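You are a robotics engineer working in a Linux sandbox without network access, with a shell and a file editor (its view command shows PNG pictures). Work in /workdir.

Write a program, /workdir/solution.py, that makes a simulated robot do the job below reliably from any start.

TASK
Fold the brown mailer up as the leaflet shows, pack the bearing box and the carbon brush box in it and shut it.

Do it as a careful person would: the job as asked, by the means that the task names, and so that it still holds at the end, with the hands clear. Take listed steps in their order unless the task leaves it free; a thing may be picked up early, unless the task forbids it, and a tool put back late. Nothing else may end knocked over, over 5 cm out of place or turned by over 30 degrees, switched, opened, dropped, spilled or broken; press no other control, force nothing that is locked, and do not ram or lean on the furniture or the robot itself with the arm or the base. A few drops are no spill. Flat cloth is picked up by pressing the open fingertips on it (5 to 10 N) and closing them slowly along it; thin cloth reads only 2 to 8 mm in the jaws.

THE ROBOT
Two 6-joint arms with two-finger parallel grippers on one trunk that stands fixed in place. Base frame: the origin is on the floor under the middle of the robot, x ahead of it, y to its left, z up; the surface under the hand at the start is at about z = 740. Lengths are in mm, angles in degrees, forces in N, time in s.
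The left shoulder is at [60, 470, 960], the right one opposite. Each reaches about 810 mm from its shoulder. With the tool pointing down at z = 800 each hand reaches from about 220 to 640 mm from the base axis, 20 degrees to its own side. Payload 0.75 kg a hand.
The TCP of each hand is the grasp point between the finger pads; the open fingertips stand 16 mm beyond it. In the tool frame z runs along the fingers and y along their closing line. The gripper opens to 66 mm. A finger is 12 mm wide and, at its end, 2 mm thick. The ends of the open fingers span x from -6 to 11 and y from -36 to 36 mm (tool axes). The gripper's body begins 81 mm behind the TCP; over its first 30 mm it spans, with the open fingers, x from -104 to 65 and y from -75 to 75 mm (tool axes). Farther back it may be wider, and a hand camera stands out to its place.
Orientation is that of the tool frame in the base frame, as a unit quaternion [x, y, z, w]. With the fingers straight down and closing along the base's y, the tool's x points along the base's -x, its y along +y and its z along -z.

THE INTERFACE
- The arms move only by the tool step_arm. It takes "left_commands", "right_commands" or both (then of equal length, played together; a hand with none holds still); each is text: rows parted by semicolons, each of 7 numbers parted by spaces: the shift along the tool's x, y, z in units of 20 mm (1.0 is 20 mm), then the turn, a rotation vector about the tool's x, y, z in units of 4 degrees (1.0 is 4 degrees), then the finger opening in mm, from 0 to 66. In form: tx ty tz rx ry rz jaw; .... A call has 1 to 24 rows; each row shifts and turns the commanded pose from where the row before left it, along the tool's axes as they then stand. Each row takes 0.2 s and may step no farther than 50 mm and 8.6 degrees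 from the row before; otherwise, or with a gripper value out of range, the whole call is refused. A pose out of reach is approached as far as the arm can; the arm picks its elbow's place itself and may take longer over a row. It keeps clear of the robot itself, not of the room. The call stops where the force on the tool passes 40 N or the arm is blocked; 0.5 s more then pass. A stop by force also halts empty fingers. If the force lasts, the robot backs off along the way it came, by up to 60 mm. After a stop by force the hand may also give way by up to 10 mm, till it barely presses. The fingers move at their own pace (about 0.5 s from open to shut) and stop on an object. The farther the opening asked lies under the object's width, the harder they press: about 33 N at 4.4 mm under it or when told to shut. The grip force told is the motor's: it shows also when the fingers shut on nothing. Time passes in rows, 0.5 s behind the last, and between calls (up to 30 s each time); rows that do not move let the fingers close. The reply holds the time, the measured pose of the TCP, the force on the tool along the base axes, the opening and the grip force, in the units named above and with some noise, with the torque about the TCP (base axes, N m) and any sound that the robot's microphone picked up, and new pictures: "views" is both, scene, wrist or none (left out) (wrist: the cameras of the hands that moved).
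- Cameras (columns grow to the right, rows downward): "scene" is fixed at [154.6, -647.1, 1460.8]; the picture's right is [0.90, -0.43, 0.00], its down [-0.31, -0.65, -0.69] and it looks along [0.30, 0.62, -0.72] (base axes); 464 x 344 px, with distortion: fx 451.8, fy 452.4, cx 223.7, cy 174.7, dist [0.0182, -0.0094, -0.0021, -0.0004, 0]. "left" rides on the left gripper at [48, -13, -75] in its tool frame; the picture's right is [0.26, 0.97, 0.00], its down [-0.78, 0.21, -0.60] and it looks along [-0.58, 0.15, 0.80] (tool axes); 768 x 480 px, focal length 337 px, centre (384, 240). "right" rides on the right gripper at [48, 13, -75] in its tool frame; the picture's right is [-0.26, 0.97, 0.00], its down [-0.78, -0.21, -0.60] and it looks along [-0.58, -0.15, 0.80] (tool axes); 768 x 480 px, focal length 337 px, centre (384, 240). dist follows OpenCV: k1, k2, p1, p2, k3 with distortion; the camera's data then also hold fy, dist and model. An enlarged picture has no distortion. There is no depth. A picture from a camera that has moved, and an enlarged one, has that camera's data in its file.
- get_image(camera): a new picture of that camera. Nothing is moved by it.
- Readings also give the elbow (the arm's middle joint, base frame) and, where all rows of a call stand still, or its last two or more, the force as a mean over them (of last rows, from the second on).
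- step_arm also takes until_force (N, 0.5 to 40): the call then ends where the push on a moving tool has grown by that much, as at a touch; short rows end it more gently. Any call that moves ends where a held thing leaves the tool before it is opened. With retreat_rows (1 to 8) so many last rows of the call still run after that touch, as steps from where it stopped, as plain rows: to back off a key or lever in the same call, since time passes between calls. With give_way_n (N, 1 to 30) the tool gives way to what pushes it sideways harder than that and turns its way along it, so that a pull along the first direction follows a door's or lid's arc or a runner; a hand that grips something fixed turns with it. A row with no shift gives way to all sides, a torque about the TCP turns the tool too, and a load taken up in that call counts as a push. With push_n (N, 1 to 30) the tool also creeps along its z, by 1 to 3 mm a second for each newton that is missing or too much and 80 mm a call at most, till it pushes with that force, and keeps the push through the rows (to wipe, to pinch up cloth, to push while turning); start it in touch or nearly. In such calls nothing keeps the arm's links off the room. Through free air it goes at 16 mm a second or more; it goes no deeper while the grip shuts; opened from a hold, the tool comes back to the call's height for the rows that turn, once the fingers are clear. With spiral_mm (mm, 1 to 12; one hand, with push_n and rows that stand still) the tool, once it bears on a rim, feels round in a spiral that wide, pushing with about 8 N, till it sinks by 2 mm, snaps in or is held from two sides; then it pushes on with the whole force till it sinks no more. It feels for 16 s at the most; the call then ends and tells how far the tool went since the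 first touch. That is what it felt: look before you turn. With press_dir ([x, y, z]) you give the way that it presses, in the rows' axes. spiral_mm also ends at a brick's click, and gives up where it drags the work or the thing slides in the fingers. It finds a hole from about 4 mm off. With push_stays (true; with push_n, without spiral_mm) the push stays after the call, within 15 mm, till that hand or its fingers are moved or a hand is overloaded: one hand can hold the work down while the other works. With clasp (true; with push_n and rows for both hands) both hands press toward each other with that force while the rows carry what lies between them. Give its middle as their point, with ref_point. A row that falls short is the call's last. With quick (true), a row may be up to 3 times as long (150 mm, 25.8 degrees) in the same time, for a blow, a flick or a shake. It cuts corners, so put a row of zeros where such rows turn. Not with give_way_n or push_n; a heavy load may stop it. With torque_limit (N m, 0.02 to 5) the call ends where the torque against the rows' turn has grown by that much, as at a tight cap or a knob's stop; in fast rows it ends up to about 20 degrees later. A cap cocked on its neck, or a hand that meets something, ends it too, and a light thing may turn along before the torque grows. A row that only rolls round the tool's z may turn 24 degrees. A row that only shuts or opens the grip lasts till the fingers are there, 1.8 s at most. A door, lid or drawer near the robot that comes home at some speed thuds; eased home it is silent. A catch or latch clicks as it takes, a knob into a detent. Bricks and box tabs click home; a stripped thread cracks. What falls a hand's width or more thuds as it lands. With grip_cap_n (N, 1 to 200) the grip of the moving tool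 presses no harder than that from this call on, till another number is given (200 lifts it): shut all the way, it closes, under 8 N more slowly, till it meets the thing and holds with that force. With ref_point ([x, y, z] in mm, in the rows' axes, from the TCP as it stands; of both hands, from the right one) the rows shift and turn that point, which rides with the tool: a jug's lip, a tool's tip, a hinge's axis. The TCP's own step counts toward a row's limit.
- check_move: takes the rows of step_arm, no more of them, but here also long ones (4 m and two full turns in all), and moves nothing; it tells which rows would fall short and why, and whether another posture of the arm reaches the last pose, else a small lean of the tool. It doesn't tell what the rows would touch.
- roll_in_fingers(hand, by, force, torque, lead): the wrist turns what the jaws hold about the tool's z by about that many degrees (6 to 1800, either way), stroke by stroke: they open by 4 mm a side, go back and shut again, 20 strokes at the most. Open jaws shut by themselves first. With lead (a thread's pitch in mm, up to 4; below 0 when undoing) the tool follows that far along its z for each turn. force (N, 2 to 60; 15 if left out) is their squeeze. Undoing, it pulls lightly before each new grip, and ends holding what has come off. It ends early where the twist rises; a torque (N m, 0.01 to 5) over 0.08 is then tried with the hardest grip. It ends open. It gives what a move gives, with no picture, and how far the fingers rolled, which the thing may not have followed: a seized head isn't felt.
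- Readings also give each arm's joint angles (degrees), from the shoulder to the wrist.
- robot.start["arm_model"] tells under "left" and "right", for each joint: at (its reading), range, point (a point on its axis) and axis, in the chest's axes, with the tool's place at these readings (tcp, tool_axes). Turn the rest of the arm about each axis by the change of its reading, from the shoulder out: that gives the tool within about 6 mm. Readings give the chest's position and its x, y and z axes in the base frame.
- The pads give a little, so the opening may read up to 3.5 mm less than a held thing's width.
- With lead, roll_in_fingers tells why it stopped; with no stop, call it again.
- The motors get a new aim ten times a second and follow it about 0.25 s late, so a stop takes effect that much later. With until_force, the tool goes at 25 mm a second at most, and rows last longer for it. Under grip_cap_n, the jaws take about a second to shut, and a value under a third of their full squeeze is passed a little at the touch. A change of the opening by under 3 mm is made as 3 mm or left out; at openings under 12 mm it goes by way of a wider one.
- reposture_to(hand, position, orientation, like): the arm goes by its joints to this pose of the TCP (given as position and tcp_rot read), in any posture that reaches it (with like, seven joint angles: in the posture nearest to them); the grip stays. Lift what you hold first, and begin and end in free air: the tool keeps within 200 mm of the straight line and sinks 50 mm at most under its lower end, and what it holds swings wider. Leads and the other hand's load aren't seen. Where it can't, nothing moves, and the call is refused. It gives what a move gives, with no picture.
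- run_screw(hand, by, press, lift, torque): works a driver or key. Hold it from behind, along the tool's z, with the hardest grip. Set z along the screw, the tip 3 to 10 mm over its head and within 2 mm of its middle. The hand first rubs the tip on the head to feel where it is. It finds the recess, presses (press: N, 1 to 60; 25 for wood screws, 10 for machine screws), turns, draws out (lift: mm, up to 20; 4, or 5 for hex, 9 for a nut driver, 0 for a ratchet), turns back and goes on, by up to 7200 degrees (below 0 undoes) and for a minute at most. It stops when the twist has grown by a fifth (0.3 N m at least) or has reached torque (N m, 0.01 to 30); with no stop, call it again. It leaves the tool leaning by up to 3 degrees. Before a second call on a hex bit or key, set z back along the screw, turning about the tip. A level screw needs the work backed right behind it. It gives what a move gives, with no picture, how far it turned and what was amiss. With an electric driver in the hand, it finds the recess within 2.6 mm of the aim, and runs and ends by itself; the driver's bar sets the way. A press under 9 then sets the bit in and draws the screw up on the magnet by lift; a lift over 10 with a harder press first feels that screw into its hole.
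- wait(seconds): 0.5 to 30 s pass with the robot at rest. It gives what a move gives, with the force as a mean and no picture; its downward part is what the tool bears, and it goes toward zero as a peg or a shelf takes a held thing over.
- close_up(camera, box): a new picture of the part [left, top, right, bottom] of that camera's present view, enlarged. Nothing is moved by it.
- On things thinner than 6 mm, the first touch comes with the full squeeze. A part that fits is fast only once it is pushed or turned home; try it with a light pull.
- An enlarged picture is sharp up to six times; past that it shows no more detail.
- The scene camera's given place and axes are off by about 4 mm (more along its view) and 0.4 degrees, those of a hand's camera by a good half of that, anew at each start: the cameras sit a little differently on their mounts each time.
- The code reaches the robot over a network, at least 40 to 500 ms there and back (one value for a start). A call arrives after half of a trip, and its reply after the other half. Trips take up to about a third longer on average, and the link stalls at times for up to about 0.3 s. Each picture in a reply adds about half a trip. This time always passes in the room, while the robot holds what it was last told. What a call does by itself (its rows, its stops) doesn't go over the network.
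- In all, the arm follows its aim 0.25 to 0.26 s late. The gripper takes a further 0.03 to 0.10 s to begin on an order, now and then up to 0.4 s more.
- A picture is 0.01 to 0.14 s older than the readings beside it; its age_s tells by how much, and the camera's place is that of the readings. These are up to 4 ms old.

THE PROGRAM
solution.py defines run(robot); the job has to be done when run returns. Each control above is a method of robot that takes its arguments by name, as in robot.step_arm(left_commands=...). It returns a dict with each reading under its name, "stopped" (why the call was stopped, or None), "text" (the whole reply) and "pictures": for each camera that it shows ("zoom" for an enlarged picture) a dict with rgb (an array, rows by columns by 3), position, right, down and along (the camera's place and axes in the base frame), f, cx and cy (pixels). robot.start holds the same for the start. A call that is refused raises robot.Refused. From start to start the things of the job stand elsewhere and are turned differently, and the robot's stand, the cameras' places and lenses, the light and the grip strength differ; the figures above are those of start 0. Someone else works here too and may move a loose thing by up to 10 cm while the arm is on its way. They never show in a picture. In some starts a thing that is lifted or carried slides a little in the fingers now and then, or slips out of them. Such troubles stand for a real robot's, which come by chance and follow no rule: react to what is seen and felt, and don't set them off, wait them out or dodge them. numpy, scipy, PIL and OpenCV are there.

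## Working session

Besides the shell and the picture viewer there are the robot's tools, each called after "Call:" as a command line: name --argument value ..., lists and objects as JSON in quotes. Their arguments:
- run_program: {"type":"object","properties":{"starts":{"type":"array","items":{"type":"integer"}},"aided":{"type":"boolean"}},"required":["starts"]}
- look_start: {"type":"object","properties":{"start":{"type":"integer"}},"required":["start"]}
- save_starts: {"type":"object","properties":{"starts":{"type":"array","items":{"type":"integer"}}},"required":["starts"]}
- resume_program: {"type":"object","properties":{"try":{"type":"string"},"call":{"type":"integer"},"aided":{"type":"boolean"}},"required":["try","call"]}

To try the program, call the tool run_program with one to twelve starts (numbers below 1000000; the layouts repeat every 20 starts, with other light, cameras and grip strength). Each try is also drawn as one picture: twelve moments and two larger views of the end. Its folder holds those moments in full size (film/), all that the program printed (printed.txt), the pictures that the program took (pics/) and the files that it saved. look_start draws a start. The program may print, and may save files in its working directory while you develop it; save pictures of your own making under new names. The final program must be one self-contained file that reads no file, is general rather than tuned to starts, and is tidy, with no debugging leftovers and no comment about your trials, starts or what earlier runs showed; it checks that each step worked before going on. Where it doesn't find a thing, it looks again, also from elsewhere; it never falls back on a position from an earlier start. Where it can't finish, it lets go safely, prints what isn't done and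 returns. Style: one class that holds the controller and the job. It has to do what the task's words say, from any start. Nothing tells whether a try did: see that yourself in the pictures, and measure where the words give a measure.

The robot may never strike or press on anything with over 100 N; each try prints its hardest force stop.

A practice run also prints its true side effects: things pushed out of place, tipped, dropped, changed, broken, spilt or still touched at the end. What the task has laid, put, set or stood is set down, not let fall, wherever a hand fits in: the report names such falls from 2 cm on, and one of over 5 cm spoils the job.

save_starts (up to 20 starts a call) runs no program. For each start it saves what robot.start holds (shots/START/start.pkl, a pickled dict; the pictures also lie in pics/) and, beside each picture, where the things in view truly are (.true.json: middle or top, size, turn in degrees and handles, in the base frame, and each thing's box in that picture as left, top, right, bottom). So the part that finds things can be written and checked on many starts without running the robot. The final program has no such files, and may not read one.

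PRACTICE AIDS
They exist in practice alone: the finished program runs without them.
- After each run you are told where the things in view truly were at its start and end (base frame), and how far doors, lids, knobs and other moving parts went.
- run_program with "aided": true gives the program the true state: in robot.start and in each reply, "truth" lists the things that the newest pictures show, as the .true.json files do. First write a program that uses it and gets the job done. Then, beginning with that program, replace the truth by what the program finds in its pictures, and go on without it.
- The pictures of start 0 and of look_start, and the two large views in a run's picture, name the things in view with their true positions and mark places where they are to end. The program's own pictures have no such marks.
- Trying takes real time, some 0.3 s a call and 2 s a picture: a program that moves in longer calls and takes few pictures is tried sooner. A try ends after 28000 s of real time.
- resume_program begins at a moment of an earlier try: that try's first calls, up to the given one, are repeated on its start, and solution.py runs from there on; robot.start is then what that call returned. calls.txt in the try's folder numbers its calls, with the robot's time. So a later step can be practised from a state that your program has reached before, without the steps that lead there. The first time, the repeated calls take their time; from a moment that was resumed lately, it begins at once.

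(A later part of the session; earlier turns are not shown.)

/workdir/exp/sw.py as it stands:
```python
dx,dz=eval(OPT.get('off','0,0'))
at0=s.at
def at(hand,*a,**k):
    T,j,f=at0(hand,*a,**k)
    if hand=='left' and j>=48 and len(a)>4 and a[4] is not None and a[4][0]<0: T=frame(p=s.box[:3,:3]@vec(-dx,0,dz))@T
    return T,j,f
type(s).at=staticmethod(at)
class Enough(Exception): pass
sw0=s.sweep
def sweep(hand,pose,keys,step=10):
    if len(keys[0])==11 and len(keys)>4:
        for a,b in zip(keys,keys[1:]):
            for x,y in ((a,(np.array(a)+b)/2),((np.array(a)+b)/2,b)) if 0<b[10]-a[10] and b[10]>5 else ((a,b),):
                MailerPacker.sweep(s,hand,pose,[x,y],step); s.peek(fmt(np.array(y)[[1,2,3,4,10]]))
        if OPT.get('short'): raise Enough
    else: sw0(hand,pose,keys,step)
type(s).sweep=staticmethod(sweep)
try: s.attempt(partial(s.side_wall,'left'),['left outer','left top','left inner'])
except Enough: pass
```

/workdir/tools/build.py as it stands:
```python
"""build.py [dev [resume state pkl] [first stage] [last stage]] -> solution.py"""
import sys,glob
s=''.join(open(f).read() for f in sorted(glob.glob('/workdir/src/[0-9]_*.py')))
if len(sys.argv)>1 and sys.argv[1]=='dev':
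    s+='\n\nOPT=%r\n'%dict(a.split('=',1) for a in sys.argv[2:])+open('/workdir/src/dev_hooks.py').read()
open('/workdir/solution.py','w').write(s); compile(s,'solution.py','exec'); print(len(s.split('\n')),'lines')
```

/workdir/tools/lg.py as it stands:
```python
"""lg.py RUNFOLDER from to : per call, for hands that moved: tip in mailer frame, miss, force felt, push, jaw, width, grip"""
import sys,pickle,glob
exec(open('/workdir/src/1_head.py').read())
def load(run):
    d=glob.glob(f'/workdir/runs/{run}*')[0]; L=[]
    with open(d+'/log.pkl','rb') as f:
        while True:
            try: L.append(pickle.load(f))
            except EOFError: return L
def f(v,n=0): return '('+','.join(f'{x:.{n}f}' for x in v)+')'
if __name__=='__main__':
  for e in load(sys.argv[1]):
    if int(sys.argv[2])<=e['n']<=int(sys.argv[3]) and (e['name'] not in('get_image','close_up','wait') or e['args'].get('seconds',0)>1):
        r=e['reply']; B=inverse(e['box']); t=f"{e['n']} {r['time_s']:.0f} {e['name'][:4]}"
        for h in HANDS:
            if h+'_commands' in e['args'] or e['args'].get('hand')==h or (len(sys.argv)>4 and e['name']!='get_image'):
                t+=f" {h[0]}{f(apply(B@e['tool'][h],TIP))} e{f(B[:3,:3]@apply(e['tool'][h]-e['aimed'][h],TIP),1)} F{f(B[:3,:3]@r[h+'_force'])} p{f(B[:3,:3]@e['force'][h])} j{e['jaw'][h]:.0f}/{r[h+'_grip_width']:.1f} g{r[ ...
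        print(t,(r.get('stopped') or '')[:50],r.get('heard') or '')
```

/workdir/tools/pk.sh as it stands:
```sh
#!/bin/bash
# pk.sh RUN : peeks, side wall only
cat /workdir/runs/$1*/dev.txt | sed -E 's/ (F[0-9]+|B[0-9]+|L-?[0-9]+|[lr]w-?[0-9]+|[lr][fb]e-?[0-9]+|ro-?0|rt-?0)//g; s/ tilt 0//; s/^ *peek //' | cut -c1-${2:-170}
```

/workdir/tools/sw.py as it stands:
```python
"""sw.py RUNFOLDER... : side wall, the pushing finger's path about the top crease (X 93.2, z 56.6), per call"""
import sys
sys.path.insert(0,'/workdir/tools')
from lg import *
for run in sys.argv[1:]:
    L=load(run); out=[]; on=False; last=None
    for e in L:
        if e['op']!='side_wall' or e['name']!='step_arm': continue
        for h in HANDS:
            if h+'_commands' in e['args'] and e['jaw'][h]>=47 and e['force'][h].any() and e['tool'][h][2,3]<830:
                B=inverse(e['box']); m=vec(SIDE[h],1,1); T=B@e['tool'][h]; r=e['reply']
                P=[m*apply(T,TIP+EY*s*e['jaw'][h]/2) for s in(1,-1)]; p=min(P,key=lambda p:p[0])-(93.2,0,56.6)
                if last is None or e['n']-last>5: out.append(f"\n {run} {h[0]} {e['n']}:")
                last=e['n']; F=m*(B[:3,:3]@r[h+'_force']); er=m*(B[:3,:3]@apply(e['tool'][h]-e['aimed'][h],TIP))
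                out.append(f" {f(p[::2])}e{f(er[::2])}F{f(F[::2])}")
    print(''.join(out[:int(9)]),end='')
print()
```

Call:
resume_program --try "070_start3" --call 625 --aided true

```text
start 3: the program ran to its end; ended at 942 s after 42 calls; force stops 0; side effects: mailer is still touched; mailer left inner is still touched; picture: runs/081_start3/film.png
truly, at the start (base frame, mm): brown mailer middle [400.0, -139.0, 741.0], turned -92.0 degrees; bearing box middle [515.0, 159.0, 749.0], turned -105.0 degrees; brown mailer inside top [404.0, -139.0, 743.0], turned -92.0 degrees; carbon brush box middle [510.0, -423.0, 748.0], turned -62.0 degrees; brown mailer right inner wall middle [393.0, -321.0, 741.0], turned to 0.0 degrees (shut 90.0, open 0.0); brown mailer right wall top middle [394.0, -291.0, 741.0], turned to 0.0 degrees (shut 90.0, open 0.0); brown mailer right outer wall middle [395.0, -260.0, 741.0], turned to -0.0 degrees (shut 90.0, open 0.0); brown mailer right back ear middle [478.0, -257.0, 741.0], turned to 0.0 degrees (shut 90.0, open 0.0); brown mailer right front ear middle [313.0, -250.0, 741.0], turned to -0.0 degrees (shut 90.0, open 0.0); brown mailer left inner wall middle [407.0, 43.0, 741.0], turned to 0.0 degrees (shut 90.0, open 0.0); brown mailer left wall top middle [405.0, 13.0, 741.0], turned to 0.0 degrees (shut 90.0, open 0.0); brown mailer left front ear middle [321.0, -21.0, 741.0], turned to -0.0 degrees (shut 90.0, open 0.0); brown mailer left outer wall middle [404.0, -18.0, 741.0], turned to -0.0 degrees (shut 90.0, open 0.0); brown mailer right lid wing middle [563.0, -247.0, 741.0], turned to 0.0 degrees (shut 90.0, open 0.0); green plug middle [398.0, -568.0, 770.0], turned -90.0 degrees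; brown plug middle [436.0, -568.0, 770.0], turned -90.0 degrees
truly, at the end (base frame, mm): brown mailer middle [376.0, -16.0, 741.0], turned -89.0 degrees; bearing box middle [538.0, 187.0, 749.0], turned -90.0 degrees; brown mailer inside top [380.0, -16.0, 743.0], turned -89.0 degrees; carbon brush box middle [510.0, -423.0, 748.0], turned -62.0 degrees; brown mailer left outer wall middle [375.0, 79.0, 769.0], turned to 87.0 degrees (shut 90.0, open 0.0); brown mailer left wall top middle [375.0, 77.0, 797.0], turned to 77.7 degrees (shut 90.0, open 0.0); brown mailer left front ear middle [343.0, 74.0, 768.0], turned to 89.3 degrees (shut 90.0, open 0.0); brown mailer left inner wall middle [375.0, 57.0, 777.0], turned to 67.3 degrees (shut 90.0, open 0.0); brown mailer front wall middle [320.0, -17.0, 769.0], turned to 89.0 degrees (shut 90.0, open 0.0); brown mailer left back ear middle [408.0, 75.0, 769.0], turned to 89.1 degrees (shut 90.0, open 0.0); brown mailer right front ear middle [346.0, -106.0, 768.0], turned to 90.3 degrees (shut 90.0, open 0.0); brown mailer right back ear middle [411.0, -106.0, 769.0], turned to 88.0 degrees (shut 90.0, open 0.0); brown mailer right outer wall middle [378.0, -137.0, 742.0], turned to 0.5 degrees (shut 90.0, open 0.0); brown mailer back wall middle [435.0, -15.0, 769.0], turned to 86.5 degrees (shut 90.0, open 0.0); brown mailer left lid wing middle [438.0, 87.0, 852.0], turned to 1.2 degrees (shut 90.0, open 0.0); brown mailer right wall top middle [379.0, -168.0, 742.0], turned to -0.0 degrees (shut 90.0, open 0.0)
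truly, parts that move: brown mailer right inner wall turns from 90 (shut) to 0 (open) degrees: 0 at the start, 0 to 19.2 on the way, 19.2 at the end; brown mailer right wall top turns from 90 (shut) to 0 (open) degrees: 0 at the start, 0 to 0 on the way, -0 at the end; brown mailer right outer wall turns from 90 (shut) to 0 (open) degrees: -0 at the start, -0 to 0.5 on the way, 0.5 at the end; brown mailer right back ear turns from 90 (shut) to 0 (open) degrees: 0 at the start, 0 to 88 on the way, 88 at the end; brown mailer right front ear turns from 90 (shut) to 0 (open) degrees: -0 at the start, -0 to 90.4 on the way, 90.3 at the end; brown mailer left inner wall turns from 90 (shut) to 0 (open) degrees: 0 at the start, 0 to 67.3 on the way, 67.3 at the end; brown mailer left wall top turns from 90 (shut) to 0 (open) degrees: 0 at the start, -0.2 to 78 on the way, 77.7 at the end; brown mailer left front ear turns from 90 (shut) to 0 (open) degrees: -0 at the start, -0 to 90.1 on the way, 89.3 at the end
```

```bash
cd /workdir && tools/pk.sh 081 | sed 's/ rF.*//; s/box ([^)]*)//'; python3 tools/build.py dev resume=070_start3/625 off=3,-6 short=1 "do=exec(open('/workdir/exp/sw.py').read(),dict(globals(),s=s))"
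```

```text
[629] side_wall left lo lt li try0
649 (60,3,30,4,0) lo60 lt3 li35  lF(-4,-2,1) w66 err(-1,-0,-0)
651 (90,6,34,4,2) lo87 lt3 li35  lF(-3,-2,1) w66 err(-0,-1,-0)
653 (90,12,40,6,6) lo90 lt3 li34  lF(-4,-2,1) w66 err(1,-2,-1)
655 (90,18,46,8,9) lo90 lt8 li43  lF(-6,-2,4) w66 err(0,-2,-2)
657 (90,26,47,10,11) lo90 lt11 li51  lF(-5,-2,5) w66 err(-2,-2,-4)
659 (90,35,48,13,13) lo90 lt19 li59  lF(-6,-2,8) w66 err(-4,-2,-4)
661 (90,60,46,19,10) lo90 lt59 li59  lF(-3,-5,6) w66 err(-6,-2,-6)
663 (90,85,44,25,7) lo84 lt73 li56  lF(0,-0,4) w66 err(-3,2,-2)
665 (90,92,44,32,5) lo86 lt78 li62  lF(-3,-3,4) w66 err(-4,1,-2)
667 (90,90,50,42,4) lo87 lt78 li67  lF(-3,-3,3) w48 err(-4,1,-2)
cpu 1 time 941.7 calls 667
1503 lines
```

Call:
resume_program --try "070_start3" --call 625 --aided true

```text
start 3: the program ran to its end; ended at 942 s after 42 calls; force stops 0; side effects: mailer is still touched; mailer left inner is still touched; picture: runs/082_start3/film.png
truly, at the start (base frame, mm): brown mailer middle [400.0, -139.0, 741.0], turned -92.0 degrees; bearing box middle [515.0, 159.0, 749.0], turned -105.0 degrees; brown mailer inside top [404.0, -139.0, 743.0], turned -92.0 degrees; carbon brush box middle [510.0, -423.0, 748.0], turned -62.0 degrees; brown mailer right inner wall middle [393.0, -321.0, 741.0], turned to 0.0 degrees (shut 90.0, open 0.0); brown mailer right wall top middle [394.0, -291.0, 741.0], turned to 0.0 degrees (shut 90.0, open 0.0); brown mailer right outer wall middle [395.0, -260.0, 741.0], turned to -0.0 degrees (shut 90.0, open 0.0); brown mailer right back ear middle [478.0, -257.0, 741.0], turned to 0.0 degrees (shut 90.0, open 0.0); brown mailer right front ear middle [313.0, -250.0, 741.0], turned to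 -0.0 degrees (shut 90.0, open 0.0); brown mailer left inner wall middle [407.0, 43.0, 741.0], turned to 0.0 degrees (shut 90.0, open 0.0); brown mailer left wall top middle [405.0, 13.0, 741.0], turned to 0.0 degrees (shut 90.0, open 0.0); brown mailer left front ear middle [321.0, -21.0, 741.0], turned to -0.0 degrees (shut 90.0, open 0.0); brown mailer left outer wall middle [404.0, -18.0, 741.0], turned to -0.0 degrees (shut 90.0, open 0.0); brown mailer right lid wing middle [563.0, -247.0, 741.0], turned to 0.0 degrees (shut 90.0, open 0.0); green plug middle [398.0, -568.0, 770.0], turned -90.0 degrees; brown plug middle [436.0, -568.0, 770.0], turned -90.0 degrees
truly, at the end (base frame, mm): brown mailer middle [378.0, -16.0, 741.0], turned -89.0 degrees; bearing box middle [538.0, 187.0, 749.0], turned -90.0 degrees; brown mailer inside top [382.0, -16.0, 743.0], turned -89.0 degrees; carbon brush box middle [510.0, -423.0, 748.0], turned -62.0 degrees; brown mailer left outer wall middle [377.0, 78.0, 769.0], turned to 88.8 degrees (shut 90.0, open 0.0); brown mailer left front ear middle [345.0, 74.0, 768.0], turned to 89.4 degrees (shut 90.0, open 0.0); brown mailer left inner wall middle [377.0, 61.0, 771.0], turned to 59.6 degrees (shut 90.0, open 0.0); brown mailer left wall top middle [377.0, 75.0, 796.0], turned to 97.4 degrees (shut 90.0, open 0.0); brown mailer front wall middle [321.0, -16.0, 769.0], turned to 88.8 degrees (shut 90.0, open 0.0); brown mailer left back ear middle [410.0, 75.0, 769.0], turned to 89.4 degrees (shut 90.0, open 0.0); brown mailer right front ear middle [346.0, -106.0, 768.0], turned to 90.3 degrees (shut 90.0, open 0.0); brown mailer right back ear middle [412.0, -106.0, 769.0], turned to 88.0 degrees (shut 90.0, open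 0.0); brown mailer right outer wall middle [379.0, -137.0, 742.0], turned to 0.2 degrees (shut 90.0, open 0.0); brown mailer back wall middle [436.0, -15.0, 769.0], turned to 86.0 degrees (shut 90.0, open 0.0); brown mailer left lid wing middle [441.0, 87.0, 852.0], turned to 1.2 degrees (shut 90.0, open 0.0); brown mailer right wall top middle [379.0, -168.0, 742.0], turned to -0.0 degrees (shut 90.0, open 0.0)
truly, parts that move: brown mailer right inner wall turns from 90 (shut) to 0 (open) degrees: 0 at the start, 0 to 19.2 on the way, 19.2 at the end; brown mailer right wall top turns from 90 (shut) to 0 (open) degrees: 0 at the start, 0 to 0 on the way, -0 at the end; brown mailer right outer wall turns from 90 (shut) to 0 (open) degrees: -0 at the start, -0 to 0.2 on the way, 0.2 at the end; brown mailer right back ear turns from 90 (shut) to 0 (open) degrees: 0 at the start, 0 to 88 on the way, 88 at the end; brown mailer right front ear turns from 90 (shut) to 0 (open) degrees: -0 at the start, -0 to 90.4 on the way, 90.3 at the end; brown mailer left inner wall turns from 90 (shut) to 0 (open) degrees: 0 at the start, 0 to 59.6 on the way, 59.6 at the end; brown mailer left wall top turns from 90 (shut) to 0 (open) degrees: 0 at the start, -0.5 to 97.7 on the way, 97.4 at the end; brown mailer left front ear turns from 90 (shut) to 0 (open) degrees: -0 at the start, -0 to 116.9 on the way, 89.4 at the end
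```

```bash
cd /workdir && tools/pk.sh 082 | sed 's/ rF.*//; s/box ([^)]*)//'
```

```text
[629] side_wall left lo lt li try0
649 (60,3,30,4,0) lo58 lt4 li38  lF(-2,-4,-1) w66 err(-1,-0,0)
651 (90,6,34,4,2) lo89 lt3 li31  lF(-4,-3,2) w66 err(0,-0,0)
653 (90,12,40,6,6) lo90 lt4 li31  lF(-10,-3,5) w65 err(-1,0,-1)
655 (90,18,46,8,9) lo91 lt8 li31  lF(-11,-2,9) w65 err(-3,0,-0)
657 (90,26,47,10,11) lo91 lt12 li31  lF(-15,-5,14) w64 err(-6,0,1)
659 (90,35,48,13,13) lo91 lt55 li31  lF(-11,-3,14) w65 err(-6,1,1)
661 (90,60,46,19,10) lo91 lt80 li31  lF(-4,-2,10) w66 err(-7,3,6)
663 (90,85,44,25,7) lo89 lt97 li56  lF(-0,-1,4) w66 err(-4,1,-3)
665 (90,92,44,32,5) lo89 lt98 li58  lF(-2,-3,4) w66 err(-3,0,-3)
667 (90,90,50,42,4) lo89 lt97 li60  lF(-2,-3,2) w48 err(-4,0,-2)
cpu 1 time 942.2 calls 667
```

```bash
cd /workdir; wc -l src/*; ls runs | tail -30
```

```text
  274 src/1_head.py
  172 src/2_see.py
  314 src/3_arms.py
  135 src/4_sight.py
  503 src/5_job.py
  101 src/dev_hooks.py
 1499 total
070_start3
070_start4
070_start5
070_start6
070_start7
070_start8
070_start9
071_start8
072_start8
073_start3
074_start3
075_start1
075_start30
075_start31
075_start32
075_start33
075_start34
075_start35
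075_start36
075_start37
075_start38
075_start39
075_start8
076_start3
077_start3
078_start3
079_start3
080_start3
081_start3
082_start3
```

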